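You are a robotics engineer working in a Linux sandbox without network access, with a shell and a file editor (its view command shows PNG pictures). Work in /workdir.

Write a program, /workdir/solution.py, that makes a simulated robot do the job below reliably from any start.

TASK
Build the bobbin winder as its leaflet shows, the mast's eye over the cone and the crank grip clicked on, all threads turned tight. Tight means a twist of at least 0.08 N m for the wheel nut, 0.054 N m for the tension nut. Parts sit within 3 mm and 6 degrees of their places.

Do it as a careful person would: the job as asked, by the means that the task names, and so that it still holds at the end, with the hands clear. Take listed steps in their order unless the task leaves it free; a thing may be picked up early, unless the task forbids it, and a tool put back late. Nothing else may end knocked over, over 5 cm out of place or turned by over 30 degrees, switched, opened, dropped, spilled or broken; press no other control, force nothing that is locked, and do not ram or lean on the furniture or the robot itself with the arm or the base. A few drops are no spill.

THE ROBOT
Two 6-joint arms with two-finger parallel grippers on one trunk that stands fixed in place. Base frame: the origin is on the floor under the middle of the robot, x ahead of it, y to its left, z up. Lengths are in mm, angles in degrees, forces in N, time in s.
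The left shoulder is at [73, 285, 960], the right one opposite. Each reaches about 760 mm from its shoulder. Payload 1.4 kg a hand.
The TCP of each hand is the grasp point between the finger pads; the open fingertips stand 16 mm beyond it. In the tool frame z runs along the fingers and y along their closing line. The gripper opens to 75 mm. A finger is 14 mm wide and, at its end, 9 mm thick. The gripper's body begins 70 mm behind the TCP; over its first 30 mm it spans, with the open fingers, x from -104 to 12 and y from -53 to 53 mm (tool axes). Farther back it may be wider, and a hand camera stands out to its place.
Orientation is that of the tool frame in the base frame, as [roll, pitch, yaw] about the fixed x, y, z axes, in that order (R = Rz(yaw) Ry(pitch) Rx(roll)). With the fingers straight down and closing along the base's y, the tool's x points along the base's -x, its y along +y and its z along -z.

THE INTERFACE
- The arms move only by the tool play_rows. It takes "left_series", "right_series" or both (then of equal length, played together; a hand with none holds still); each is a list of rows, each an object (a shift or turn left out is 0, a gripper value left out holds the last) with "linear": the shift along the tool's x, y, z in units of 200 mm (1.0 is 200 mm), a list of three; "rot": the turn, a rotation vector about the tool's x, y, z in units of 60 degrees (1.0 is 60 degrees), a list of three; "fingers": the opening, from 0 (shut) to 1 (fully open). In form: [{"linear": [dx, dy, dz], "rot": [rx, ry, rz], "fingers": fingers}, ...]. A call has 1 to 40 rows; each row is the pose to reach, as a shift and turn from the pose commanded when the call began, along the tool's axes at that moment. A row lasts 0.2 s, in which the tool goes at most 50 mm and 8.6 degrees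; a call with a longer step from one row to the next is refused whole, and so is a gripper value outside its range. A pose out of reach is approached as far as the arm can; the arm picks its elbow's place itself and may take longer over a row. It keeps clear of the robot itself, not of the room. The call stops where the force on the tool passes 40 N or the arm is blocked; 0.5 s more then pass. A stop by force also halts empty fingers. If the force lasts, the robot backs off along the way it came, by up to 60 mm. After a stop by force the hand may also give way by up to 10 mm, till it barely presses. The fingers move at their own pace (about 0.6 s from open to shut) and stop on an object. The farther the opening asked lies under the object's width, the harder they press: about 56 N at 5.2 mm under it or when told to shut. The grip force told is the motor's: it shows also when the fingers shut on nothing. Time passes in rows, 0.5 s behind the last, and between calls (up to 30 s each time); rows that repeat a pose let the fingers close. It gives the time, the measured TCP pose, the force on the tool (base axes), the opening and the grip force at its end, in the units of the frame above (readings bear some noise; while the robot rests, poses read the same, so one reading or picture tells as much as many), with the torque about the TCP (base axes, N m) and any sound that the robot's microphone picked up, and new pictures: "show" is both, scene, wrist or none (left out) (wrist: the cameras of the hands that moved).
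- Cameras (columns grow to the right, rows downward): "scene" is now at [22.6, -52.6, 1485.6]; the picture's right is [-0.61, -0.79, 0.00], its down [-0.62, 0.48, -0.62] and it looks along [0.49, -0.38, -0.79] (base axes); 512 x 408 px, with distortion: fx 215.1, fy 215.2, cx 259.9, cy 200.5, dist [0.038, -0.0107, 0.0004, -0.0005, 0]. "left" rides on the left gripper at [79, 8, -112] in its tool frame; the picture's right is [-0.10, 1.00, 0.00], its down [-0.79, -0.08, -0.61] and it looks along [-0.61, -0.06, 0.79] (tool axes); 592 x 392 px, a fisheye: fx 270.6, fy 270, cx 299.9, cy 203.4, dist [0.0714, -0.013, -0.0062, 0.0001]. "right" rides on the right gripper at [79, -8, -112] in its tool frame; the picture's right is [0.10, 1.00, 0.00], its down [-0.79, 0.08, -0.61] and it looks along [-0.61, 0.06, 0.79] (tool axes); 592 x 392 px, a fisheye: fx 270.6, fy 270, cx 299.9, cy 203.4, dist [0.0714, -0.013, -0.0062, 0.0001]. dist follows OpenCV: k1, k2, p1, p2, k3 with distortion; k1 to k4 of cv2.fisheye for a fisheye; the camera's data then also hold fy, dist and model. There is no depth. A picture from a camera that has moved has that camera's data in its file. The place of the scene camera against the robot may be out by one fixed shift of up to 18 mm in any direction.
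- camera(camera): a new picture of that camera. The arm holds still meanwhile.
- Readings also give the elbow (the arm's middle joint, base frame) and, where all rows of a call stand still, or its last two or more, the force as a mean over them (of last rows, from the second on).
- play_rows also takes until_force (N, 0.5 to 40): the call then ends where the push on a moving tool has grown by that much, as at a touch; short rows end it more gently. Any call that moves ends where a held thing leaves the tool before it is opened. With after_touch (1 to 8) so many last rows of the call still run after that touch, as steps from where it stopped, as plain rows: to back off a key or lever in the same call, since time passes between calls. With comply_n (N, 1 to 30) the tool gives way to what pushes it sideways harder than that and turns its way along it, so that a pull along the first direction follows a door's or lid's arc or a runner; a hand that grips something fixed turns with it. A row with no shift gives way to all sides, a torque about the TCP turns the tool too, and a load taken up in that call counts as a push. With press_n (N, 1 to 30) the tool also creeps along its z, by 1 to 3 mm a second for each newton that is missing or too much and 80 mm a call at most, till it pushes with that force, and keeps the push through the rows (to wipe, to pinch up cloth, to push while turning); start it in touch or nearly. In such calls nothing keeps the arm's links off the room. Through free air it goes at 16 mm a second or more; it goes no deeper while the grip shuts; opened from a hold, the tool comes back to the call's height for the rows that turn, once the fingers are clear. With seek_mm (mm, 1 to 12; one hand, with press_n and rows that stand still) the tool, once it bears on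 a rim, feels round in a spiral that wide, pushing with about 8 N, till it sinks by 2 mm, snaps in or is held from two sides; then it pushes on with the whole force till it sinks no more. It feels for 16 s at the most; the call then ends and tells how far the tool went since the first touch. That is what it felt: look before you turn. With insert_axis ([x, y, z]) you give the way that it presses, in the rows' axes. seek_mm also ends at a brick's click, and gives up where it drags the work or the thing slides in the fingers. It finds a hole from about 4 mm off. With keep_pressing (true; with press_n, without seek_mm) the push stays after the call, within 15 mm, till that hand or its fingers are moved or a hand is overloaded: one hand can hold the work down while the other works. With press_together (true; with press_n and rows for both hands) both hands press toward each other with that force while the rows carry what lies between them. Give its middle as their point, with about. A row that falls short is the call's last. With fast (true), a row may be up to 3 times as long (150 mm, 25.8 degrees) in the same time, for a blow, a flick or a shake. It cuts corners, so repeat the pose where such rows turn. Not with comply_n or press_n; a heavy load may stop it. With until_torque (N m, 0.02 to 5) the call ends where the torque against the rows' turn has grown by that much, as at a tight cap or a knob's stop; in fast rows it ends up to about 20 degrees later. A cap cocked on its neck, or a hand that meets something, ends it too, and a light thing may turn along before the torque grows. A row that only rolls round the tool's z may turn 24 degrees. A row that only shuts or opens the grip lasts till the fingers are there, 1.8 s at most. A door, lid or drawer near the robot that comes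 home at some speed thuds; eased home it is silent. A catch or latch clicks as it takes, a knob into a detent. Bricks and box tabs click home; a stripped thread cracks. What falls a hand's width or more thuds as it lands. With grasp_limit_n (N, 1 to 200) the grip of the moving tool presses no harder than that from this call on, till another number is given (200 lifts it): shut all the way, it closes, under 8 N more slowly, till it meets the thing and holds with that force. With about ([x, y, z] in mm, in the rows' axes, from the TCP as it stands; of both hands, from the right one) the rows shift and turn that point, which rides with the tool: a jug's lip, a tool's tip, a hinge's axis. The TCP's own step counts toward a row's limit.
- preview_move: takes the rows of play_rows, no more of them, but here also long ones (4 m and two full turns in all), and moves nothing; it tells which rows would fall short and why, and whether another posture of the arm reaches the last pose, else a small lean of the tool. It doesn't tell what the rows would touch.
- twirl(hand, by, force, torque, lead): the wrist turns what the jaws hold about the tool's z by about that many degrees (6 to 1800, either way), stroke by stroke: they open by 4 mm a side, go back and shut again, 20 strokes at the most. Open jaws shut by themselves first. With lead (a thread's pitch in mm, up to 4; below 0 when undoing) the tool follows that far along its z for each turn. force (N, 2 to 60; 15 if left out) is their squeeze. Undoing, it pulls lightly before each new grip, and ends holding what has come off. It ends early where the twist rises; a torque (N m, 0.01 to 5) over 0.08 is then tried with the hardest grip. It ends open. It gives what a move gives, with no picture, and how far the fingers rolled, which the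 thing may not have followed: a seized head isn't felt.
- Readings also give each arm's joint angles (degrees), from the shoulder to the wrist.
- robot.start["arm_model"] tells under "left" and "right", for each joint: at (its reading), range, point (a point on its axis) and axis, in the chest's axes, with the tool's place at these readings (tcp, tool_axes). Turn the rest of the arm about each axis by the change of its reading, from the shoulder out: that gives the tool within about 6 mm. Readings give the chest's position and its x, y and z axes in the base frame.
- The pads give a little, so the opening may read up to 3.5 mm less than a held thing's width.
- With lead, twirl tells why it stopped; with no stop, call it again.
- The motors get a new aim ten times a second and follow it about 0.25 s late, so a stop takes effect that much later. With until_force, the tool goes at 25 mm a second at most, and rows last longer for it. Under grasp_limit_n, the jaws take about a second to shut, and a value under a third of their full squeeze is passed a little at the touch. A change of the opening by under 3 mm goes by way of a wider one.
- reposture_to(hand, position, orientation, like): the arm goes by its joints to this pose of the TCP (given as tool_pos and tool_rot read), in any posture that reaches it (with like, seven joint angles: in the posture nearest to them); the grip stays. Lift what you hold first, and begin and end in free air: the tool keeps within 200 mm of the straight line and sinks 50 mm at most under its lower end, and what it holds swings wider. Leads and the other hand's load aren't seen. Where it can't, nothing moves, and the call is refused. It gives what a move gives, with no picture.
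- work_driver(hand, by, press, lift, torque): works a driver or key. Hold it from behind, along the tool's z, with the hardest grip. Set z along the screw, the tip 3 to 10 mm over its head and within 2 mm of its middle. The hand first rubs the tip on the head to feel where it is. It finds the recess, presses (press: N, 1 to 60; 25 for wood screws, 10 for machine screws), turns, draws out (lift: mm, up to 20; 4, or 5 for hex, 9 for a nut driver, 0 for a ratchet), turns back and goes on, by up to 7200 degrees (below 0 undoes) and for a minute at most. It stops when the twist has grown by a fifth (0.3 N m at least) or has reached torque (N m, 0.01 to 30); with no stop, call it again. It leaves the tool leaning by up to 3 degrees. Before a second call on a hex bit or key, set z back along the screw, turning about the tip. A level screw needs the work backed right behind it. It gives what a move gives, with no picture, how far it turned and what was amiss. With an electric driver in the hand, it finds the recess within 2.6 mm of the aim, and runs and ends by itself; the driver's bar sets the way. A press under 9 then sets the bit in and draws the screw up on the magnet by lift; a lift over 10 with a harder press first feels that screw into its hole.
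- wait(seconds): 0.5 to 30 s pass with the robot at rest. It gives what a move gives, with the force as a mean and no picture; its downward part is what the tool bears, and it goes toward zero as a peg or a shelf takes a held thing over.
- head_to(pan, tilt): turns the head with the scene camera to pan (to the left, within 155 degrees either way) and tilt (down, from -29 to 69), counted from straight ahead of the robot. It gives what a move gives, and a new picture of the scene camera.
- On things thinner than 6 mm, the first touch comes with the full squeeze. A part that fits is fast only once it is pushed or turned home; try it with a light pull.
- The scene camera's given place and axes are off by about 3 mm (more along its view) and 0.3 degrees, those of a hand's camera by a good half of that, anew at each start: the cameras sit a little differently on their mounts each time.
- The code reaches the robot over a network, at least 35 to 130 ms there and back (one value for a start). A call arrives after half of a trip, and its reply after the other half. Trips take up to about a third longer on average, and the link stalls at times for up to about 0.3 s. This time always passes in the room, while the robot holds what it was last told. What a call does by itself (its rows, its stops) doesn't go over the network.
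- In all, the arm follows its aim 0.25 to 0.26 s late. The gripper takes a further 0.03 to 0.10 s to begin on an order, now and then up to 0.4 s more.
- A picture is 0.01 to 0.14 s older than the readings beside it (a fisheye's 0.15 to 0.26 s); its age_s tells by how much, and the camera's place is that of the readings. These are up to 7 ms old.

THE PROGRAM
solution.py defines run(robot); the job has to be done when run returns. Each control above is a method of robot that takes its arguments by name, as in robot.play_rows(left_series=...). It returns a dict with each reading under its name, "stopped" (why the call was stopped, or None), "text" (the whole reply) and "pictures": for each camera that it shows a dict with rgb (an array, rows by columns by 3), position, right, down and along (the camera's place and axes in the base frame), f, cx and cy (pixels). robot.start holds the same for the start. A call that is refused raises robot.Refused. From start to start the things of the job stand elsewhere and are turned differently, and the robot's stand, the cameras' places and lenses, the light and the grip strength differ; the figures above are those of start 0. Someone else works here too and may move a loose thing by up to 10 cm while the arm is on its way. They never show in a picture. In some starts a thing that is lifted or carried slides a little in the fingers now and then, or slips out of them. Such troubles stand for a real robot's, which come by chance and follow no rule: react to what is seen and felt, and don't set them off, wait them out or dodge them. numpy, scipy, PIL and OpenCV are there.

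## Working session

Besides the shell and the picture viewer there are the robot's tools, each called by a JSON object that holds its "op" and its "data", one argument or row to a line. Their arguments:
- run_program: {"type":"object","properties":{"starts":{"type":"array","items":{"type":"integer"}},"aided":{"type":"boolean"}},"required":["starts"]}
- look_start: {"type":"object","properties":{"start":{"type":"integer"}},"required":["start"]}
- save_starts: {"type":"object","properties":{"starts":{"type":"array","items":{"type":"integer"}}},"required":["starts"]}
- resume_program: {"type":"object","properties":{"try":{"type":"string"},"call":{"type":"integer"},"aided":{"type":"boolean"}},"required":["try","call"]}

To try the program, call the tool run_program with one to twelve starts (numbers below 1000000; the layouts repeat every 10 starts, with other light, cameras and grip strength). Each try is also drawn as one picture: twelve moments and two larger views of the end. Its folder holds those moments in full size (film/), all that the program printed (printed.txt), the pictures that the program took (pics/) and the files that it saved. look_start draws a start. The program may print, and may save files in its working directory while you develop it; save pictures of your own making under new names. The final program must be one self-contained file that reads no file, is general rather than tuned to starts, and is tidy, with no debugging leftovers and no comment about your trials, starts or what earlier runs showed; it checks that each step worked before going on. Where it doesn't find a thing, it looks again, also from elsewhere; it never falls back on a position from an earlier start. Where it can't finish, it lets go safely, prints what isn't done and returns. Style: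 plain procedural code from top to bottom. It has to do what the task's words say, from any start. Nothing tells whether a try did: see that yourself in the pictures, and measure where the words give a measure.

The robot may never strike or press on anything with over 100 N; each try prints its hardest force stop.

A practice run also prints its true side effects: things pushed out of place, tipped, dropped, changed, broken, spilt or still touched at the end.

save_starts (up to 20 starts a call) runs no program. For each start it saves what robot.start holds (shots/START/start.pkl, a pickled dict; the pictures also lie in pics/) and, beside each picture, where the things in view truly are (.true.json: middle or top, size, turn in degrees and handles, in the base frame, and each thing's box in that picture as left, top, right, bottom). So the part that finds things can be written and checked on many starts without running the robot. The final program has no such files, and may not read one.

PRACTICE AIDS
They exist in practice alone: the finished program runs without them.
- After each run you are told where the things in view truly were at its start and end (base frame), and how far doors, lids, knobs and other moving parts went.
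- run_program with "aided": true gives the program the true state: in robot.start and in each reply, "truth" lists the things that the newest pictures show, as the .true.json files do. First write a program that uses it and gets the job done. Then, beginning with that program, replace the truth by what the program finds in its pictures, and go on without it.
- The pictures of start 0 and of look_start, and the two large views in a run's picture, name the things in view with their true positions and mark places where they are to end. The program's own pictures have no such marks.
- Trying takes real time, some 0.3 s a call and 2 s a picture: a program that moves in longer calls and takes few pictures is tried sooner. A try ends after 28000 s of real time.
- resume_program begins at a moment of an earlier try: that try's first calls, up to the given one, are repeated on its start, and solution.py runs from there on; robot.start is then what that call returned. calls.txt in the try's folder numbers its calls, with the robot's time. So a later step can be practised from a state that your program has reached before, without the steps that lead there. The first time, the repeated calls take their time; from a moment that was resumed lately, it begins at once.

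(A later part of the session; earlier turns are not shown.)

```bash
cd /workdir; ls; wc -l src/* dev/*; cat dev/build.sh; cat src/a_geometry.py src/b_kit.py
```

```text
__pycache__
dev
out
pics
runs
shots
solution.py
src
start0
     97 src/a_geometry.py
     76 src/b_kit.py
    384 src/c_arm.py
    308 src/d_see.py
    248 src/e_room.py
    260 src/f_find.py
    198 src/g_plan.py
    336 src/h_handle.py
      0 dev/__pycache__
     66 dev/aid.py
     12 dev/aims.py
     19 dev/base0.py
     12 dev/bias.py
      5 dev/build.sh
     33 dev/cal1.py
     21 dev/cal2.py
     29 dev/cal3.py
     28 dev/cal4.py
     12 dev/closeups.py
     62 dev/common.py
     15 dev/crops.py
     13 dev/data.py
     16 dev/dimbase.py
     63 dev/dimfit.py
     19 dev/dims.py
     18 dev/dims2.py
     25 dev/dims3.py
     17 dev/dims4.py
     41 dev/exp1.py
     17 dev/exp2.py
     17 dev/exp3.py
     27 dev/exp4.py
     16 dev/exp5.py
     17 dev/exp6.py
      5 dev/exp7.py
     18 dev/findtest.py
     20 dev/fing.py
     47 dev/fing2.py
      9 dev/fing3.py
     19 dev/fits.py
     49 dev/hook.py
     12 dev/joints.py
     23 dev/jplot.py
     25 dev/kin.py
     22 dev/lag.py
     15 dev/layouts.py
     13 dev/leaf.py
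      4 dev/lg.sh
     56 dev/lib0.py
     15 dev/maps.py
     22 dev/masts.py
     18 dev/mont.py
     13 dev/moves.py
    113 dev/old_handle.py
     40 dev/parts0.py
     24 dev/plantest.py
     10 dev/put.py
     22 dev/reach.py
     19 dev/resid.py
     23 dev/resid2.py
     15 dev/room0.py
     15 dev/show5.py
     11 dev/show5b.py
      7 dev/showparts.py
      8 dev/showtag.py
      6 dev/sub.py
     24 dev/topview.py
     94 dev/vis.py
   3363 total
#!/bin/sh
# usage: build.sh [experiment file]; "final" leaves the hook out
cd /workdir
if [ "$1" = final ]; then cat src/*.py > solution.py; else cat src/*.py dev/hook.py dev/aid.py $1 > solution.py; fi
python -m py_compile solution.py && wc -l solution.py
"""Builds the bobbin winder in the order of its leaflet.

The head camera finds the bench and the winder's base. The hand cameras find the parts by fitting
their outlines, and the same fits calibrate the soft arms. Lengths are in mm; poses are 4 x 4
matrices in the robot's base frame.
"""
from types import SimpleNamespace as Record

import cv2
import numpy as np
from numpy.linalg import inv, norm
from scipy.spatial.transform import Rotation

HANDS = ("left", "right")
TABLE = 740.0
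UP = np.array([0.0, 0.0, 1.0])

job = Record()      # all that is known about the robot, the room and the parts during a run


# ------------------------------------------------------------------ geometry

def unit(v):
    return v / np.maximum(norm(v, axis=-1, keepdims=True), 1e-9)


def pose(rotation=np.eye(3), place=(0, 0, 0)):
    rotation, place = np.asarray(rotation, float), np.asarray(place, float)
    T = np.zeros(np.broadcast_shapes(rotation.shape[:-2], place.shape[:-1]) + (4, 4))
    T[..., :3, :3], T[..., :3, 3], T[..., 3, 3] = rotation, place, 1
    return T


def shift(x, y, z):
    return pose(place=np.stack(np.broadcast_arrays(x, y, z), -1))


def turn(axis, degrees):
    """The pose of a turn about the x, y or z axis."""
    angle = np.radians(degrees)
    i, j = {"x": (1, 2), "y": (2, 0), "z": (0, 1)}[axis]
    T = np.tile(np.eye(4), np.shape(angle) + (1, 1))
    T[..., i, i] = T[..., j, j] = np.cos(angle)
    T[..., j, i], T[..., i, j] = np.sin(angle), -np.sin(angle)
    return T


def motion(step):
    """The pose of six numbers: a rotation vector in degrees and a shift."""
    step = np.asarray(step, float)
    return pose(Rotation.from_rotvec(step[..., :3], degrees=True).as_matrix(), step[..., 3:])


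def step_of(T):
    """The six numbers of a pose; the inverse of motion."""
    return np.concatenate([Rotation.from_matrix(T[..., :3, :3]).as_rotvec(degrees=True), T[..., :3, 3]], -1)


def apply(T, points):
    return np.asarray(points, float) @ np.swapaxes(T[..., :3, :3], -1, -2) + (
        T[..., None, :3, 3] if T.ndim > 2 else T[:3, 3])


def heading(v):
    return np.degrees(np.arctan2(v[..., 1], v[..., 0]))


def lean(T):
    """The angle between a pose's z axis and the vertical."""
    return np.degrees(np.arccos(np.clip(T[..., 2, 2], -1, 1)))


def wrap(degrees):
    return (degrees + 180) % 360 - 180


def aligned(a, b):
    """The shortest turn that takes direction a to direction b."""
    axis = np.cross(unit(a), unit(b))
    return motion(np.r_[unit(axis) * np.degrees(np.arctan2(norm(axis), unit(a) @ unit(b))), 0, 0, 0])


def solid(profile, bore=0.0, at=np.eye(4), half=(0, 0)):
    """A turned body from (radius, height) pairs; with half, a slab with corners of that radius."""
    profile = np.array(profile, float)
    return Record(r=profile[:, 0], z=profile[:, 1], bore=bore, T=at, half=np.array(half, float))


def box(low, high):
    middle, half = np.add(low, high) / 2, np.subtract(high, low) / 2
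    return solid([(0.1, low[2]), (0.1, high[2])], at=shift(middle[0], middle[1], 0), half=half[:2])


def bar(start, end, radius):
    along = np.subtract(end, start, dtype=float)
    return solid([(radius, 0), (radius, norm(along))], at=shift(*start) @ aligned(UP, along))


# ------------------------------------------------------------------ the kit

# Places on the winder's base, in its own frame.
PLATE = 20.0
AXLE, PIN, POST, HOLE, SOCKET = (52.0, 0.0), (108.2, 0.0), (-25.0, -25.0), (-95.0, -5.0), (-40.0, 33.0)
AXLE_TOP, PIN_TOP, POST_TOP, COLLAR_TOP, SOCKET_TOP = 57.0, 33.0, 64.2, 31.8, 30.0
CRANK, CRANK_TOP = (32.0, 0.0), 23.1       # the crank pin, on the wheel
MAST_FOOT, MAST_TOP, MAST_EYE = 40.5, 155.5, np.subtract(HOLE, SOCKET)
STAND = 13.0        # the height of the board's stands


def ring(radius, height, bore):
    return [solid([(radius, 0.7), (radius, height)], bore)]


SHAPES = {
    "base": [solid([(12.4, 2.4), (12.4, PLATE)], half=(117.6, 37.6)),
             solid([(4.65, PLATE - 0.02), (4.65, PLATE + 0.02)], 4.6, shift(*HOLE, 0)),
             solid([(8, PLATE), (8, COLLAR_TOP), (2.8, COLLAR_TOP), (2.8, POST_TOP - 0.6), (2.2, POST_TOP)], at=shift(*POST, 0)),
             solid([(4, PLATE), (4, 51), (3, 51), (3, AXLE_TOP - 0.6), (2.4, AXLE_TOP)], at=shift(*AXLE, 0)),
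             solid([(2.9, PLATE), (2.9, PIN_TOP)], at=shift(*PIN, 0)),
             solid([(2, PLATE), (2, SOCKET_TOP)], at=shift(*SOCKET, 0), half=(6.7, 6.7)),
             solid([(0.2, SOCKET_TOP - 0.02), (0.2, SOCKET_TOP + 0.02)], 0.1, shift(*SOCKET, 0), half=(4.4, 4.4))],
    "board": [solid([(0.1, 0.5), (0.1, 6)], half=(90, 25))] + [box((x - 6, -6, 6), (x + 6, 6, STAND)) for x in (-60, 0, 60)],
    "block": [solid([(0.1, 0.5), (0.1, 22)], half=(46, 22))],
    "washer": ring(10.7, 5, 4.5),
    "wheel": [solid([(41.7, 1), (41.7, 9.9), (12.9, 9.9), (12.9, 26)], 4.2),
              solid([(2.45, 9.9), (2.45, CRANK_TOP)], at=shift(*CRANK, 0))],
    "wheel nut": ring(10.9, 11, 3.3),
    "crank grip": [solid([(5.9, 0.4), (5.9, 12), (8.3, 21.9), (8.4, 29.8), (4.9, 34)])],
    "spindle": [solid([(12.5, 0), (12.5, 2.5), (8.9, 2.5), (8.9, 22.4), (2.7, 22.4), (2.7, 37)])],
    "tyre": ring(13.5, 9, 9.5),
    "bobbin": [solid([(10.1, 0.7), (10.1, 1.4), (4.5, 1.4), (4.5, 11.3), (10.1, 11.3), (10.1, 12)], 3.1)],
    "disc": [solid([(6, 0), (13.2, 2.8), (13.2, 3.7), (6, 5)], 3.1)],
    "spring": ring(5.4, 16, 4.0),
    "tension nut": ring(8.7, 10, 3.5),
    "rod": [solid([(4.4, 0), (4.4, 13), (3, 13), (3, 85)])],
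    "seat": [solid([(22.9, 0.6), (22.9, 3.1), (11.3, 3.1), (9.5, 28)], 3.2)],
    "cone": [solid([(19.1, 0), (19.1, 3.3), (19.4, 3.3), (13.3, 87.4), (12.4, 87.4), (12.4, 95)], 8.2)],
    "mast": [box((-4, -4, 0), (4, 4, MAST_FOOT)), bar((0, 0, MAST_FOOT), (0, 0, MAST_TOP), 2),
             bar((0, 0, MAST_TOP), (*0.9 * MAST_EYE, MAST_TOP), 2), solid([(7, -1.6), (7, 1.6)], 3.8, shift(*MAST_EYE, MAST_TOP))],
}

# Colours, as logarithms: how much lighter (0 for any lightness), redder and yellower than the table.
WOOD, BRASS, STEEL, BLACK = (0, 0.29, 0.37), (0, 0.25, 0.84), (0.25, 0, 0), (-0.65, 0, 0)
LOOKS = {"board": WOOD, "block": WOOD, "washer": BRASS, "wheel": (0, 1.02, 0.07), "wheel nut": BLACK, "crank grip": WOOD,
         "spindle": STEEL, "tyre": BLACK, "bobbin": (0, -0.26, -0.12), "disc": (0.4, 0.02, 0.01), "spring": STEEL,
         "tension nut": BRASS, "rod": (0, 0.05, 0.03), "seat": (0.4, 0.01, 0.05), "cone": (0, 0.62, 0.81), "mast": (0, 0, 0)}


def placed(shape, T):
    return [Record(**{**vars(s), "T": T @ s.T}) for s in shape]



def step(kind, host, at, mouth, rest, top=None, twist=0.0):
    """A step of the leaflet: on its host, the part enters at the height mouth and comes to rest; top is the host's highest point there."""
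    return Record(kind=kind, host=host, at=at, mouth=mouth, rest=rest, top=top or mouth, twist=twist)


STEPS = [step("washer", "base", AXLE, AXLE_TOP, PLATE),
         step("wheel", "base", AXLE, AXLE_TOP, 25.0),
         step("wheel nut", "base", AXLE, AXLE_TOP, 51.0, twist=0.08),
         step("crank grip", "wheel", CRANK, CRANK_TOP, 10.0),
         step("spindle", "base", PIN, PIN_TOP, PLATE),
         step("tyre", "spindle", (0, 0), 22.4, 2.5, top=37.0),
         step("bobbin", "spindle", (0, 0), 37.0, 22.4),
         step("disc", "base", POST, POST_TOP, 32.0),
         step("disc", "base", POST, POST_TOP, 37.0),
         step("spring", "base", POST, POST_TOP, 42.0),
         step("tension nut", "base", POST, POST_TOP, 58.0, twist=0.054),
         step("rod", "base", HOLE, PLATE, 7.0),
         step("seat", "rod", (0, 0), 85.0, 13.0),
         step("cone", "rod", (0, 0), 85.0, 16.0),
         step("mast", "base", SOCKET, SOCKET_TOP, 10.0)]wc: dev/__pycache__: Is a directory
```

```bash
cd /workdir; cat src/c_arm.py
```

```text
# ------------------------------------------------------------------ the arms

# Joints, in degrees: azimuth, shoulder, elbow, wrist pitch, wrist yaw and roll.
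JOINT_LOW = np.array([-120, -80, 28, -84, -83, -113.0])
JOINT_HIGH = np.array([120, 110, 160, 84, 83, 113.0])
UPPER_ARM, FOREARM, FOREARM_CRANK, WRIST = 264.0, 252.24, 13.76, 74.0
FLANGE_TO_TCP = shift(-44, 0, -166.3) @ turn("y", 180)
SAG = np.array([0, 0.25, -0.14, 0.3, 1.1, 0])       # degrees per 100 mm of the hand's lever

# An arm's faults: offsets of its six joints, the turn and shift of its camera, the lean of its foot.
USUAL_FAULT = np.array([0, -1.7, 1.5, -1.4, 0, 0, 0, 0, 0, 0, 0, 0, 0, -0.5])
FAULT_SPREAD = np.array([0.9, 1.2, 0.9, 1.5, 1.8, 2.2, 0.25, 0.25, 0.25, 1.6, 1.6, 2.2, 0.8, 1.0])
AS_READ = np.zeros(14)


def other(hand):
    return HANDS[hand == "left"]


def shoulder(hand):
    return np.array([60.0, 300.0 if hand == "left" else -300.0, 960.0])


def root(hand, fault):
    fault = job.arms[hand].fault if fault is None else fault
    return shift(*shoulder(hand)) @ turn("x", fault[..., 12]) @ turn("y", fault[..., 13])


def links(hand, q, fault=None):
    """The frames of the six joints and, last, of the tool."""
    q = np.moveaxis(np.asarray(q, float), -1, 0)
    frames = [root(hand, fault) @ turn("z", q[0])]
    for offset, axis, angle in (((20, 0, 0), "y", q[1]), ((0, 0, UPPER_ARM), "y", q[2] - 90),
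                                ((245, 0, 60), "y", q[3] - 90), ((0, 0, -WRIST), "x", q[4]), ((0, 0, 0), "z", q[5])):
        frames.append(frames[-1] @ shift(*offset) @ turn(axis, angle))
    return frames + [frames[-1] @ FLANGE_TO_TCP]


def tool_at(hand, q, fault=None):
    return links(hand, q, fault)[-1]


def joints_for(hand, T, fault=None):
    """The angles of the links that put the tool at T, or stretch toward it."""
    flange = inv(root(hand, fault)) @ T @ inv(FLANGE_TO_TCP)
    centre = flange[..., :3, 3]
    azimuth = heading(centre)
    M = turn("z", -azimuth) @ flange
    pitch = np.arctan2(M[..., 0, 2], M[..., 2, 2])
    out = np.hypot(centre[..., 0], centre[..., 1]) + WRIST * np.sin(pitch) - 20
    high = centre[..., 2] + WRIST * np.cos(pitch)
    bend = np.arccos(np.clip((out ** 2 + high ** 2 - UPPER_ARM ** 2 - FOREARM ** 2) / (2 * UPPER_ARM * FOREARM), -1, 1))
    upper = np.degrees(np.arctan2(out, high) - np.arctan2(FOREARM * np.sin(bend), UPPER_ARM + FOREARM * np.cos(bend)))
    elbow = np.degrees(bend) + FOREARM_CRANK
    return np.stack([azimuth, upper, elbow, np.degrees(pitch) - upper - elbow + 180,
                     -np.degrees(np.arcsin(np.clip(M[..., 1, 2], -1, 1))), heading(M[..., 1, 1::-1])], -1)


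def jacobian(hand, q, point):
    """How far a point of the tool moves for one degree of each joint (6 x 3)."""
    frames = links(hand, q)
    place = (frames[-1] @ np.r_[point, 1])[..., :3]
    return np.radians(np.stack([np.cross(F[..., :3, axis], place - F[..., :3, 3])
                                for F, axis in zip(frames, (2, 1, 1, 1, 0, 2))], -2))


def levers(hand, q):
    """The lever of the hand's weight about each joint, in units of 100 mm."""
    return -np.degrees(jacobian(hand, q, (-44, 0, -130))[..., 2]) / 100


def bend(hand, q, play=0.0, fault=None):
    """How far the links truly lie from the joint readings."""
    fault = job.arms[hand].fault if fault is None else fault
    return fault[..., :6] + SAG * levers(hand, q) + np.r_[play, 0, 0, 0, 0, 0]


def tool(hand):
    """Where the tool truly is."""
    arm = job.arms[hand]
    return tool_at(hand, arm.q + bend(hand, arm.q, arm.play))


def room_in_joints(hand, q):
    """Degrees from these true joints to the nearest limit; negative where the pose is out of reach."""
    q = q - job.arms[hand].fault[:6]
    return np.minimum(q - JOINT_LOW, JOINT_HIGH - q).min(-1)


def pointing(yaw, tilt):
    """The tool's orientation with the fingers down, tilted forward toward the direction yaw."""
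    return turn("z", yaw) @ turn("y", 180 - np.asarray(tilt))


# ------------------------------------------------------------------ keeping clear

# Balls that fill the hand: x, y, z and radius in the tool frame; a finger's y counts from its pad.
FINGER_BALLS = np.array([(x, r, z, r) for z, r, xs in (
    (11.5, 4.5, (2.5, -2.5)), (3, 4.5, (2.5, -5, -12)), (-7, 4.5, (2.5, -6, -14, -20)), (-18, 5, (2, -8, -18, -26)),
    (-32, 8, (0, -12, -24, -34)), (-48, 12, (-3, -20, -38)), (-64, 13, (-4, -25, -45, -62))) for x in xs])
HAND_BALLS = np.array([(x, y, -86, 18) for x in (-89, -61, -33, -4) for y in (-38, -13, 13, 38)]
                      + [(-44, 0, -122, 48), (-44, 0, -166, 45), (25, 0, -130, 12), (55, 0, -126, 14), (87, 0, -120, 26)])


def part_balls(shape):
    balls = []
    for s in shape:
        z = np.linspace(s.z[0], s.z[-1], int((s.z[-1] - s.z[0]) / 8) + 2)
        r = np.interp(z, s.z, s.r) + s.half.max()
        for height, radius in zip(z, r):
            angles = np.radians(np.arange(0, 360, 30 if radius > 15 else 90 if radius > 6 else 360))
            ball = min(radius, 6)
            rim = (radius - ball) * np.column_stack([np.cos(angles), np.sin(angles), 0 * angles]) + height * UP
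            balls.append(np.column_stack([apply(s.T, rim), np.full(len(rim), ball)]))
    return np.vstack(balls)


def hand_balls(width, load=None):
    """The balls of a hand at this opening, with a load (shape, pose in the hand) if given."""
    finger = FINGER_BALLS + [0, width / 2, 0, 0]
    balls = [finger, finger * [1, -1, 1, 1], HAND_BALLS]
    return np.vstack(balls + ([part_balls(placed(*load))] if load else []))


def arm_balls(hand, q, in_hand):
    """Middles (pose, ball, 3) and radii of the balls that fill an arm at these true joints."""
    frames = links(hand, q)
    elbow, wrist = frames[2][..., None, :3, 3], frames[3][..., None, :3, 3]
    forearm = elbow + np.linspace(0, 1, 6)[:, None] * (wrist - elbow)
    motor = apply(frames[3], [(50, 0, -WRIST)])
    return (np.concatenate([apply(frames[-1], in_hand[:, :3]), forearm, motor], -2),
            np.r_[in_hand[:, 3], np.full(6, 55), 48])


def load_of(hand):
    part = job.arms[hand].holds
    return (part.shape, part.in_hand) if part else None


def slabs_of(solids):
    """Rounded slabs (inverse pose, half sides, corner radius, half height, padding) that fill these padded solids."""
    return [(inv(s.T @ shift(0, 0, (s.z[i] + s.z[i + 1]) / 2)), s.half, max(s.r[i:i + 2]), (s.z[i + 1] - s.z[i]) / 2, pad)
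            for s, pad in solids for i in range(len(s.z) - 1) if s.z[i + 1] - s.z[i] > 0.5]


def obstacles(hand=None, skip=(), room=True, parked=False):
    """The slabs of the room, the things that aren't held or skipped and, given a hand, the other arm."""
    solids = job.room + job.unknown if room else []
    for thing in job.things:
        if thing.T is not None and not any(thing is t for t in list(skip) + [arm.holds for arm in job.arms.values()]):
            solids += [(s, 0.0) for s in placed(thing.shape, thing.T)]
    slabs = slabs_of(solids)
    if hand:
        hand = other(hand)
        middles, radii = arm_balls(hand, joints_for(hand, parking(hand) if parked else tool(hand)), hand_balls(75))
        slabs += [(shift(*-m), np.zeros(2), 0, 0, r + (12 if r > 15 else 3)) for m, r in zip(middles, radii)]
    return slabs


def clearance(middles, radii, slabs, enough=40.0):
    """For each pose and each slab, the least gap between the pose's balls and that slab, up to enough."""
    flat, count = middles.reshape(-1, 3), len(radii)
    gaps, radii = np.full((len(slabs), len(flat) // count), enough), np.resize(radii, len(flat))
    low, high = (flat - radii[:, None]).min(0) - enough, (flat + radii[:, None]).max(0) + enough
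    for least, (back, half, corner, tall, pad) in zip(gaps, slabs):
        centre = -back[:3, 3] @ back[:3, :3]
        extent = abs(back[:3, :3].T) @ np.r_[half + corner, tall] + pad
        if np.any(centre - extent > high) or np.any(centre + extent < low):
            continue
        near = np.flatnonzero(abs(flat[:, 2] - centre[2]) < extent[2] + radii + enough)
        local = abs(apply(back, flat[near]))
        side = local[:, :2] - half
        out = np.hypot(*np.maximum(side, 0).T) + np.minimum(np.maximum(*side.T), 0) - corner
        over = local[:, 2] - tall
        gap = np.hypot(np.maximum(out, 0), np.maximum(over, 0)) + np.minimum(np.maximum(out, over), 0)
        np.minimum.at(least, near // count, gap - pad - radii[near])
    return gaps.T.reshape(middles.shape[:-2] + (len(slabs),))


def gaps_at(hand, tools, width, slabs, load=None):
    """The arm's gaps to the slabs at each of these tool poses; -99 where it can't reach."""
    q = joints_for(hand, tools)
    reached = room_in_joints(hand, q) > 0
    gaps = np.full(reached.shape + (len(slabs),), -99.0)
    if reached.any():
        gaps[reached] = clearance(*arm_balls(hand, q[reached], hand_balls(width, load)), slabs)
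    return gaps


def find_path(hand, goal, width):
    """True joints from here to goal, through as few free points as it takes, or None."""
    start, slabs = joints_for(hand, tool(hand)), obstacles(hand)
    balls = hand_balls(max(width, job.arms[hand].width), load_of(hand))
    ends, radii = arm_balls(hand, np.array([start, goal]), balls)
    end_gaps = clearance(ends, radii, slabs)

    def free(a, b):
        middles, _ = arm_balls(hand, np.linspace(a, b, int(abs(b - a).max() / 1.5) + 2), balls)
        away = norm(middles[:, None, 0] - ends[:, 0], axis=-1)[..., None]
        return np.all(clearance(middles, radii, slabs) > np.minimum((end_gaps + 0.12 * away).min(1) - 2, 22))

    if free(start, goal):
        return [start, goal]
    rng = np.random.default_rng(0)
    for count in (1, 2):
        share = np.sort(rng.uniform(0, 1, (150, count, 1)), 1)
        scatter = rng.uniform(0.3, 1.6, (150, 1, 1)) * rng.normal([0, -12, 3, 0, 0, 0], [7, 10, 12, 14, 7, 12], (150, count, 6))
        ways = np.clip(start + share * (goal - start) + scatter, JOINT_LOW + 5, JOINT_HIGH - 5)
        ways = ways[clearance(*arm_balls(hand, ways, balls), slabs).min((1, 2)) > 22]
        paths = sorted(([start, *way, goal] for way in ways), key=lambda p: norm(np.diff(p, axis=0), axis=1).sum())
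        for path in paths[:50]:
            if all(free(a, b) for a, b in zip(path, path[1:])):
                return path
    return None


# ------------------------------------------------------------------ moving

FRICTION = np.array([0.12, 0.25, 0.22, 0.22, 0.27, 0.26])      # degrees by which a joint trails its aim
STIFFNESS = np.array([1.4, 1.4, 1.4, 0.175, 0.175, 0.175])      # N m per degree
BACKLASH = 0.11
SWERVE = np.array([0.45, 0, 0, 0, -0.9, 0.8])


class Trouble(Exception):
    """A step did not go as planned."""


def note_readings(reply):
    for hand, arm in job.arms.items():
        T = pose(Rotation.from_euler("xyz", reply[hand + "_tool_rot"], degrees=True).as_matrix(), reply[hand + "_tool_pos"])
        q = joints_for(hand, T, AS_READ)
        if arm.q is not None:
            arm.play = np.clip(arm.play - (q - arm.q)[0], -BACKLASH, BACKLASH)
        arm.q, arm.width, arm.force = q, reply[hand + "_grip_width"], np.array(reply[hand + "_wrist_force"])
        if arm.aim is None or reply.get("stopped"):
            arm.aim, arm.goal, arm.lead = T, tool(hand), np.zeros(6)
    return reply


def call(control, **arguments):
    return note_readings(getattr(job.robot, control)(**arguments))


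def take_over(hand, reply):
    """Makes the pose that the arm has reached its commanded pose."""
    job.arms[hand].aim = None
    note_readings(reply)
    try:
        return call("reposture_to", hand=hand, position=reply[hand + "_tool_pos"], orientation=reply[hand + "_tool_rot"])
    except job.robot.Refused:
        return reply


def play(hand, aims, width=None, **options):
    """Plays one row for each set of joint aims; steps that are too long for a row are split."""
    arm, poses = job.arms[hand], []
    for T in tool_at(hand, np.array(aims), AS_READ):
        last = poses[-1] if poses else arm.aim
        step = step_of(inv(last) @ T)
        count = int(max(norm(step[:3]) / 8, norm(step[3:]) / 46)) + 1
        poses += [last @ motion(step * (i + 1) / count) for i in range(count)]
    for first in range(0, len(poses), 40):
        steps = step_of(inv(arm.aim) @ np.array(poses[first:first + 40]))
        rows = [{"linear": (s[3:] / 200).tolist(), "rot": (s[:3] / 60).tolist()} for s in steps]
        if width is not None:
            for row in rows:
                row["fingers"] = float(np.clip(width / 75, 0, 1))
        arm.aim = poses[first:first + 40][-1]
        reply = call("play_rows", **{hand + "_series": rows}, **options)
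        if "out of reach" in reply["text"] and not reply["stopped"]:
            reply = {**take_over(hand, reply), "stopped": "a pose was out of reach"}
        if reply["stopped"]:
            break
    return reply


def follow(hand, true, width=None):
    """Leads the links through these angles in free air, ahead of their friction, and learns from the miss."""
    arm = job.arms[hand]
    readings = true - bend(hand, true - bend(hand, true))
    way = np.clip((readings[-1] - np.vstack([[arm.q] * 3, readings])[-4]) / 0.12, -1, 1)
    slack = np.r_[BACKLASH * way[0], 0, 0, 0, 0, 0]
    lead = arm.droop + FRICTION * way + slack
    share = np.minimum(np.arange(1, len(readings) + 1) / min(len(readings), 3), 1)[:, None]
    aims = readings + arm.lead + share * (lead - arm.lead)
    reply = play(hand, [*aims, aims[-1]], width)
    if reply["stopped"]:
        raise Trouble(f"the {hand} arm was stopped: {reply['stopped']}")
    arm.goal, arm.lead = tool_at(hand, true[-1]), lead
    if abs(readings[-1] - arm.q).max() > 3.5:
        take_over(hand, reply)
        raise Trouble(f"something holds the {hand} arm back")
    arm.droop = np.clip(arm.droop + 0.6 * (readings[-1] + slack - arm.q), -1.2, 1.2)


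def line(hand, start, end, step):
    """Joints along the straight way between two tool poses, about step mm apart."""
    turning, moving = step_of(inv(start) @ end)[:3], end[:3, 3] - start[:3, 3]
    count = int(max(norm(moving) / step, norm(turning) / (0.25 * step + 1))) + 1
    share = np.arange(1, count + 1)[:, None] / count
    true = joints_for(hand, pose(place=share * moving) @ start @ motion(share * np.r_[turning, 0, 0, 0]))
    if not np.all(room_in_joints(hand, true) > -1.5):
        raise Trouble(f"the {hand} arm can't reach that far")
    return true


def slide(hand, T, step=12.0, width=None):
    follow(hand, line(hand, tool(hand), T, step), width)


def arrive(hand, T, within=1.0, tries=3, rise=6.0, width=None):
    """Comes down to T, each time the same way, so that the joints' friction repeats and is learnt."""
    for _ in range(tries):
        above = shift(0, 0, rise) @ T
        up, down = line(hand, tool(hand), above, 8), line(hand, above, T, rise / 2.5)
        follow(hand, np.vstack([up[:-1], [up[-1] + SWERVE] * 2, down + SWERVE * np.linspace(0.6, 0, len(down))[:, None]]), width)
        if norm(tool(hand)[:3, 3] - T[:3, 3]) < within:
            return


def force_through(hand, true, width=None, **options):
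    """Aims at these joints in turn, whatever the tool meets; the soft arm presses about 0.55 N per mm."""
    arm = job.arms[hand]
    aims = true - bend(hand, true - bend(hand, true)) + arm.lead
    arm.goal = tool_at(hand, true[-1])
    return play(hand, [*aims, aims[-1]], width, **options)


def press(hand, T, step=2.5):
    return force_through(hand, line(hand, job.arms[hand].goal, T, step))


def push_down(hand, point, newtons):
    """Presses straight down at a point of the tool, by loading each joint as that force needs."""
    q = joints_for(hand, tool(hand))
    load = -newtons * np.degrees(jacobian(hand, q, point)[:, 2]) / 1000 / STIFFNESS
    return force_through(hand, q + np.minimum(np.linspace(0.15, 1.3, 9), 1)[:, None] * load)


def relax(hand):
    """Stops pressing."""
    arm = job.arms[hand]
    arm.lead = arm.droop
    press(hand, tool(hand), 8)


def travel(hand, T, width=None):
    """Takes the tool to T on a free way."""
    if not is_parked(other(hand)) and not np.allclose(T, parking(hand)):
        travel(other(hand), parking(other(hand)))
    goal = joints_for(hand, T)
    path = find_path(hand, goal, width or 0) if room_in_joints(hand, goal) > -1.5 else None
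    if path is None:
        raise Trouble(f"no free way for the {hand} arm")
    rows = []
    for a, b in zip(path, path[1:]):
        tools = tool_at(hand, np.linspace(a, b, 9))
        steps = step_of(inv(tools[:-1]) @ tools[1:])
        count = int(max(norm(steps[:, :3], axis=1).sum() / 5.5, norm(steps[:, 3:], axis=1).sum() / 26)) + 2
        share = np.arange(1, count + 1) / count
        rows.append(a + (share - 0.09 * np.sin(2 * np.pi * share))[:, None] * (b - a))
    follow(hand, np.vstack(rows), width)


def grip(hand, width, force=200.0):
    """Sets the opening; the arm holds still."""
    rows = [{"fingers": float(np.clip(width / 75, 0, 1))}] * 2
    return call("play_rows", **{hand + "_series": rows}, grasp_limit_n=float(force))


def parking(hand):
    return shift(*shoulder(hand) + [170, 0, 50]) @ pointing(0, 12)


def is_parked(hand):
    return norm(tool(hand)[:3, 3] - parking(hand)[:3, 3]) < 25


def park(hand):
    if not is_parked(hand):
        travel(hand, parking(hand))
```

```bash
cd /workdir; cat src/h_handle.py
```

```text
# ------------------------------------------------------------------ taking and laying down

def recalibrate():
    calibrate()
    for thing in job.things:
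        if thing.seat is not None:
            thing.T = job.base.T @ thing.seat


def find_again(thing):
    """Looks for a thing that isn't where it was: round that place first, then all over the bench."""
    last, thing.T, thing.seat = thing.T, None, None
    views = [] if last is None else [look_at(np.r_[last[:2, 3], TABLE], 260)]
    if not (views and find(views, thing)):
        views += scan_bench()
        if not find(views, thing):
            raise Trouble(f"the {thing.kind} was not found")


def inspect(thing, hands=HANDS):
    """Makes sure of a loose thing's pose with a close look from above, and from another side if need be."""
    views = []
    if thing.T is not None:
        suppose(thing, thing.T, 4, *((0.3, 0.3) if upright(thing) and len(thing.shape) < 4 else (3, 2)))
        for _ in range(2):
            views.append(look_at(middle_of(thing), 240 if thing.kind == "mast" else 190, hands, views, [thing]))
            if thing.kind == "wheel" and sight(views[-1], thing, 10).good:
                turn_to_crank(views, thing)
            if sight(views[-1], thing, 10).good and (thing.kind != "mast" or len(views) > 1):
                return
    find_again(thing)


def held_doubt(part, hand):
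    """How a part may shift in the fingers; how far it is from the camera hardly shows, and is kept."""
    ray = unit(part.grasped[:3, 3] - mount(hand)[:3, 3])
    moves = np.array([(0, 0, 0, *1.5 * np.cross(ray, (0, 1, 0))), (0, 0, 0, *0.25 * ray), (0, 0, 0, 0, 1, 0),
                      (0.4, 0, 0, 0, 0, 0), (0, 1, 0, 0, 0, 0), (0, 0, 0.4, 0, 0, 0)])
    steps = step_of(inv(part.grasped) @ shift(0, 0, PAD) @ motion(moves) @ shift(0, 0, -PAD) @ part.grasped)
    return steps.T @ steps + 1e-4 * np.eye(6)


def sight_held(view, part, at=None):
    """Corrects the pose of a part in the hand, which may have slid or turned there."""
    hand = view.hand
    if job.arms[hand].width < 0.6 * GRIPS[part.kind][0] - 1:
        raise Trouble(f"the {part.kind} has left the hand")
    T, cover = tool(hand), others(part, tool(hand)[:3, 3]) if at is None else at
    found = fit(view, part.shape, T @ part.grasped, held_doubt(part, hand), 0, cover)
    if found.score < 0.8 * part.clearness:
        pads = T @ shift(0, 0, PAD)
        for slid in [shift(0, 0, -down) @ pads @ turn("y", angle) @ inv(pads) @ T @ part.grasped
                     for down in (0, 3, 6, 10) for angle in (0, -10, 10, -22, 22)]:
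            again = fit(view, part.shape, slid, 6 * held_doubt(part, hand), 0, cover)
            if again.score > found.score + 0.1:
                found, part.grasped = again, inv(T) @ again.T
    part.in_hand = inv(T) @ found.T
    return found


def pick(hand, part, grasp):
    """Takes a part in this grasp and lifts it."""
    arm, width = job.arms[hand], GRIPS[part.kind][0]
    travel(hand, backed_off(tools_for(part, part.T, grasp)), width + MARGIN)
    found = fit_thing(look(hand), part, 8)
    if not found.good:
        raise Trouble(f"the {part.kind} isn't where it was")
    for _ in range(4):
        part.T = found.T if found.good else part.T
        touch = over_floor(part.T @ grasp, part)[0] > 1
        target = shift(0, 0, 3 * touch) @ tools_for(part, part.T, grasp)
        if norm((tool(hand) - target)[:3, 3]) < 1.3:
            break
        arrive(hand, target, 1.0, 2)
        found = fit_thing(look(hand), part, 3)
    if touch:
        press(hand, shift(0, 0, -6) @ arm.goal)
    before = inv(tool(hand)) @ part.T
    grip(hand, 0)
    if not 0.6 * width - 1 < arm.width < 1.3 * width + 3:
        raise Trouble(f"the fingers missed the {part.kind}")
    part.in_hand = part.grasped = shift(0, -(before @ grasp @ (0, 0, PAD, 1))[1], 0) @ before
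    arm.holds, part.seat, part.clearness = part, None, 0.6
    slide(hand, shift(0, 0, LIFT) @ tool(hand), 8)
    part.clearness = sight_held(look(hand), part).score


def let_go(hand):
    """Opens the hand where it is and draws it away."""
    arm = job.arms[hand]
    part, width = arm.holds, arm.width
    relax(hand)
    if part:
        part.T = where(part)
    grip(hand, width + MARGIN)
    arm.holds = None
    slide(hand, backed_off(tool(hand)), 10)


def lay_down(hand, part, T):
    """Lays the held part on the table in the pose T."""
    travel(hand, shift(0, 0, 25) @ T @ inv(part.in_hand))
    sight_held(look(hand), part)
    slide(hand, shift(0, 0, 3) @ T @ inv(part.in_hand), 6)
    press(hand, shift(0, 0, -9) @ job.arms[hand].goal, 2)
    let_go(hand)
    suppose(part, T, 3)


def move_aside(part, plan):
    pick(plan.hand, part, plan.grasp)
    lay_down(plan.hand, part, plan.to)


def fetch(part, step):
    """Takes the part in a grasp that suits its step. What hinders is laid aside, and so is the part if it needs another grasp."""
    for _ in range(5):
        nearest = rate_carrying(part, part.T, goal_of(step, part))[0] if part.T is not None else None
        inspect(part, [nearest.hand] if nearest and nearest.cost < HOPELESS else HANDS)
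        hinders = hindrance(part)
        if hinders:
            inspect(hinders)
            detour = plan_detour(hinders, None)
            if detour:
                move_aside(hinders, detour)
                continue
        goal = goal_of(step, part)
        plan = rate_carrying(part, part.T, goal)[0]
        detour = plan_detour(part, goal) if plan.cost > 40 and part.seat is None else None
        if detour and detour.cost + detour.onward + 10 < plan.cost:
            move_aside(part, detour)
        elif plan.cost < HOPELESS:
            pick(plan.hand, part, plan.grasp)
            return plan.hand, goal
        else:
            break
    raise Trouble(f"no hand can bring the {part.kind} to its place")


# ------------------------------------------------------------------ fitting parts on

def sight_mounted(view, base, thing, doubt=(1, 1, 1.5, 0.4, 0.4, 0.3), guesses=(0,)):
    """Fits a thing that sits on the base, given the base's pose in this picture, and corrects its seat."""
    cover = placed(others(thing, thing.T[:3, 3]), base @ inv(job.base.T))
    found = max((fit(view, thing.shape, base @ shift(0, 0, up) @ thing.seat, doubt, 0, cover) for up in guesses), key=lambda f: f.score)
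    found.good = found.score > 0.42 and found.count > 15
    if found.good:
        thing.seat = inv(base) @ found.T
        thing.T = job.base.T @ thing.seat
    return found


def measure(hand, part, step, touching=False):
    """From a new picture: the pose of the step's mouth, and the place of the held part's foot in that frame."""
    view, host = look(hand), first(step.host)
    base = sight_base(view, keep=not touching)
    if not base.good:
        raise Trouble("the base isn't where it was")
    if host is not job.base:
        sight_mounted(view, base.T, host)
    mouth = pose(base.T[:3, :3], apply(base.T @ inv(job.base.T) @ host.T, (*step.at, step.mouth)))
    sight_held(view, part, placed(others(part, mouth[:3, 3]), base.T @ inv(job.base.T)))
    return mouth, apply(inv(mouth), where(part)[:3, 3])


def orbit(hand, centre, degrees, sink=0.0, width=None, **options):
    """Turns the tool about the vertical through centre, ahead of the joints' friction, and sinks meanwhile."""
    arm, share = job.arms[hand], np.linspace(0, 1, int(abs(degrees) / 7.6) + 2)
    true = joints_for(hand, shift(*centre) @ shift(0, 0, -sink * share) @ turn("z", degrees * share) @ shift(*-centre) @ arm.goal)
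    ahead = arm.droop + FRICTION * np.clip(np.diff(true, axis=0) / 0.1, -1, 1)
    arm.lead = ahead[-1]
    return force_through(hand, true[1:] + ahead - arm.lead, width, **options)


def stroke_from(hand, part, goal):
    """The pose of the goal from which the held nut is best turned, and by how many degrees."""
    costs = rate_putting(hand, part, inv(part.in_hand)[None], goal)[0]
    start = np.argmin(with_stroke(costs))
    ahead = costs[start - np.arange(1, 20)] < costs[start] + 25
    return start, 10.0 * np.argmin(np.r_[ahead, False])


def thread_on(hand, part, step, yaw, stroke=0.0):
    """Brings the held part's foot into the step's mouth; a nut is turned by stroke until it has caught.

    One picture doesn't tell how far along the camera's ray the part lies. Each touch that misses does.
    """
    arm, errors = job.arms[hand], np.arange(-7, 7.01, 0.2)
    belief, ray = np.exp(-0.5 * (errors / 1.6) ** 2) + 0.02, 0 * UP

    def over(mouth, place):
        return mouth @ shift(*place) @ turn("z", yaw) @ inv(part.in_hand)

    def likeliest():
        return errors[np.argmax(np.convolve(belief, [1, 2, 3, 3, 3, 2, 1], "same"))] * ray

    mouth = pose(job.base.T[:3, :3], apply(first(step.host).T, (*step.at, step.mouth)))
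    travel(hand, over(mouth, (step.top - step.mouth + 18) * UP))
    mouth, miss = measure(hand, part, step)
    for _ in range(8):
        ray = unit(miss - apply(inv(mouth), (tool(hand) @ mount(hand))[:3, 3]))
        error = likeliest()
        for _ in range(5):
            arrive(hand, over(mouth, 4 * UP - error), 0.8, 2)
            mouth, miss = measure(hand, part, step)
            if norm((miss + error)[:2]) < 0.7:
                break
        press(hand, shift(0, 0, -(miss + error)[2] - (5 if stroke else 10)) @ arm.goal)
        mouth, miss = measure(hand, part, step, True)
        if (miss + error)[2] < -5.5 and norm((miss + error)[:2]) < 3.5:
            part.grasped = part.in_hand = part.in_hand @ turn("z", -yaw) @ shift(*error) @ turn("z", yaw)
            return
        true = miss + errors[:, None] * ray
        belief = belief * (np.exp(-0.5 * ((true[:, 2] + 0.4) / 0.55) ** 2) + 0.02)
        if stroke:
            if norm((miss + likeliest())[:2]) > 1.1:
                continue
            orbit(hand, mouth[:3, 3], -stroke)
            press(hand, shift(0, 0, 13) @ arm.goal)
            if (measure(hand, part, step, True)[1] - miss)[2] < 2.5:
                return
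            orbit(hand, mouth[:3, 3], stroke)
        belief = belief * (1 - 0.9 * np.exp(-0.5 * (norm(true[:, :2], axis=1) / 0.8) ** 2))
    raise Trouble(f"the {part.kind} didn't go on")


def lower(hand, part, step):
    """Lowers the entered part to its seat; where it snags, it is wiggled."""
    arm = job.arms[hand]
    seat = apply(first(step.host).T, (*step.at, step.rest))
    high = where(part)[2, 3] - seat[2]
    for wiggle in (0, 1.5, 2.5, 3.5):
        arm.goal = shift(0, 0, (tool(hand) - arm.goal)[2, 3]) @ arm.goal
        press(hand, shift(0, 0, -high - 6) @ arm.goal, 4)
        if wiggle:
            angles = np.radians(np.r_[0:720:60, 0])
            circle = wiggle * np.r_[np.ones(12), 0] * np.array([np.cos(angles), np.sin(angles)])
            force_through(hand, joints_for(hand, shift(*circle, 0) @ shift(*seat) @ turn("z", circle[0]) @ shift(*-seat) @ arm.goal))
        high = measure(hand, part, step, True)[1][2] + step.mouth - step.rest
        if high < 3.5:
            return
    raise Trouble(f"the {part.kind} is stuck {high:.0f} mm over its seat")


def click_on(hand, part):
    for newtons in (8, 14, 22, 30):
        reply = push_down(hand, part.in_hand[:3, 3], newtons)
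        relax(hand)
        if "click" in reply["text"]:
            return
    raise Trouble(f"the {part.kind} didn't click")


def tighten(hand, part, step, stroke):
    """Turns the nut that has caught, stroke by stroke, until the twist rises with the nut on its seat."""
    arm = job.arms[hand]
    relax(hand)
    centre = where(part)[:3, 3]
    for _ in range(int(3000 / stroke)):
        grip(hand, GRIPS[part.kind][0] + 10)
        orbit(hand, centre, stroke)
        grip(hand, 0, 12)
        reply = orbit(hand, centre, -stroke, stroke / 360, until_torque=step.twist + 0.05)
        if reply["stopped"]:
            return
    raise Trouble(f"the {part.kind} didn't get tight")


def is_seated(hand, part, step):
    """Whether the part, as a new picture shows it, sits where its step wants it."""
    view, host = look(hand), first(step.host)
    base = sight_base(view).T
    seat = apply(inv(job.base.T) @ host.T, (*step.at, step.rest))
    part.seat = shift(*seat) @ turn("z", heading((inv(job.base.T) @ part.T)[:3, 0]))
    found = sight_mounted(view, base, part, (1, 1, 1.5, 0.4, 0.4, 2), (0, 3))
    if found.good and norm(part.seat[:3, 3] - seat) < 2.5:
        return True
    part.seat = None
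    return False


def fit_on(part, step):
    """One try at a step of the leaflet; tells whether the part then sits in its place."""
    hand, goal = fetch(part, step)
    if step.twist:
        start, stroke = stroke_from(hand, part, goal)
    else:
        start, stroke = np.argmin(rate_putting(hand, part, inv(part.in_hand)[None], goal)[0]), 0.0
    yaw = heading((inv(job.base.T) @ goal.poses[start])[:3, 0])
    thread_on(hand, part, step, yaw, stroke)
    if step.twist:
        tighten(hand, part, step, stroke)
    elif step.kind == "crank grip":
        click_on(hand, part)
    else:
        lower(hand, part, step)
    let_go(hand)
    seated = is_seated(hand, part, step)
    recalibrate()
    return seated and (step.kind != "mast" or abs(yaw) < 45)


def recover(part):
    """Gets both hands free and clear after trouble."""
    for hand, arm in job.arms.items():
        if arm.holds and arm.width < 0.6 * GRIPS[arm.holds.kind][0] - 1:
            arm.holds.T, arm.holds = where(arm.holds), None
        if arm.holds:
            held = arm.holds
            slide(hand, shift(0, 0, LIFT) @ tool(hand), 8)
            places = free_places(held, 30)
            lay_down(hand, held, places.poses[np.argmin(rate_putting(hand, held, inv(held.in_hand)[None], places)[0])])
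        elif not is_parked(hand):
            grip(hand, min(arm.width + MARGIN, 75))
            slide(hand, backed_off(tool(hand)), 10)


def run(robot):
    wake(robot)
    find_parts(survey_room())
    job.unknown = []
    for step in STEPS:
        part = next(thing for thing in job.things if thing.kind == step.kind and thing.seat is None)
        for _ in range(5):
            try:
                if fit_on(part, step):
                    break
            except Trouble:
                recover(part)
        else:
            print("not done:", step.kind)
            break
    for hand in HANDS:
        park(hand)
```

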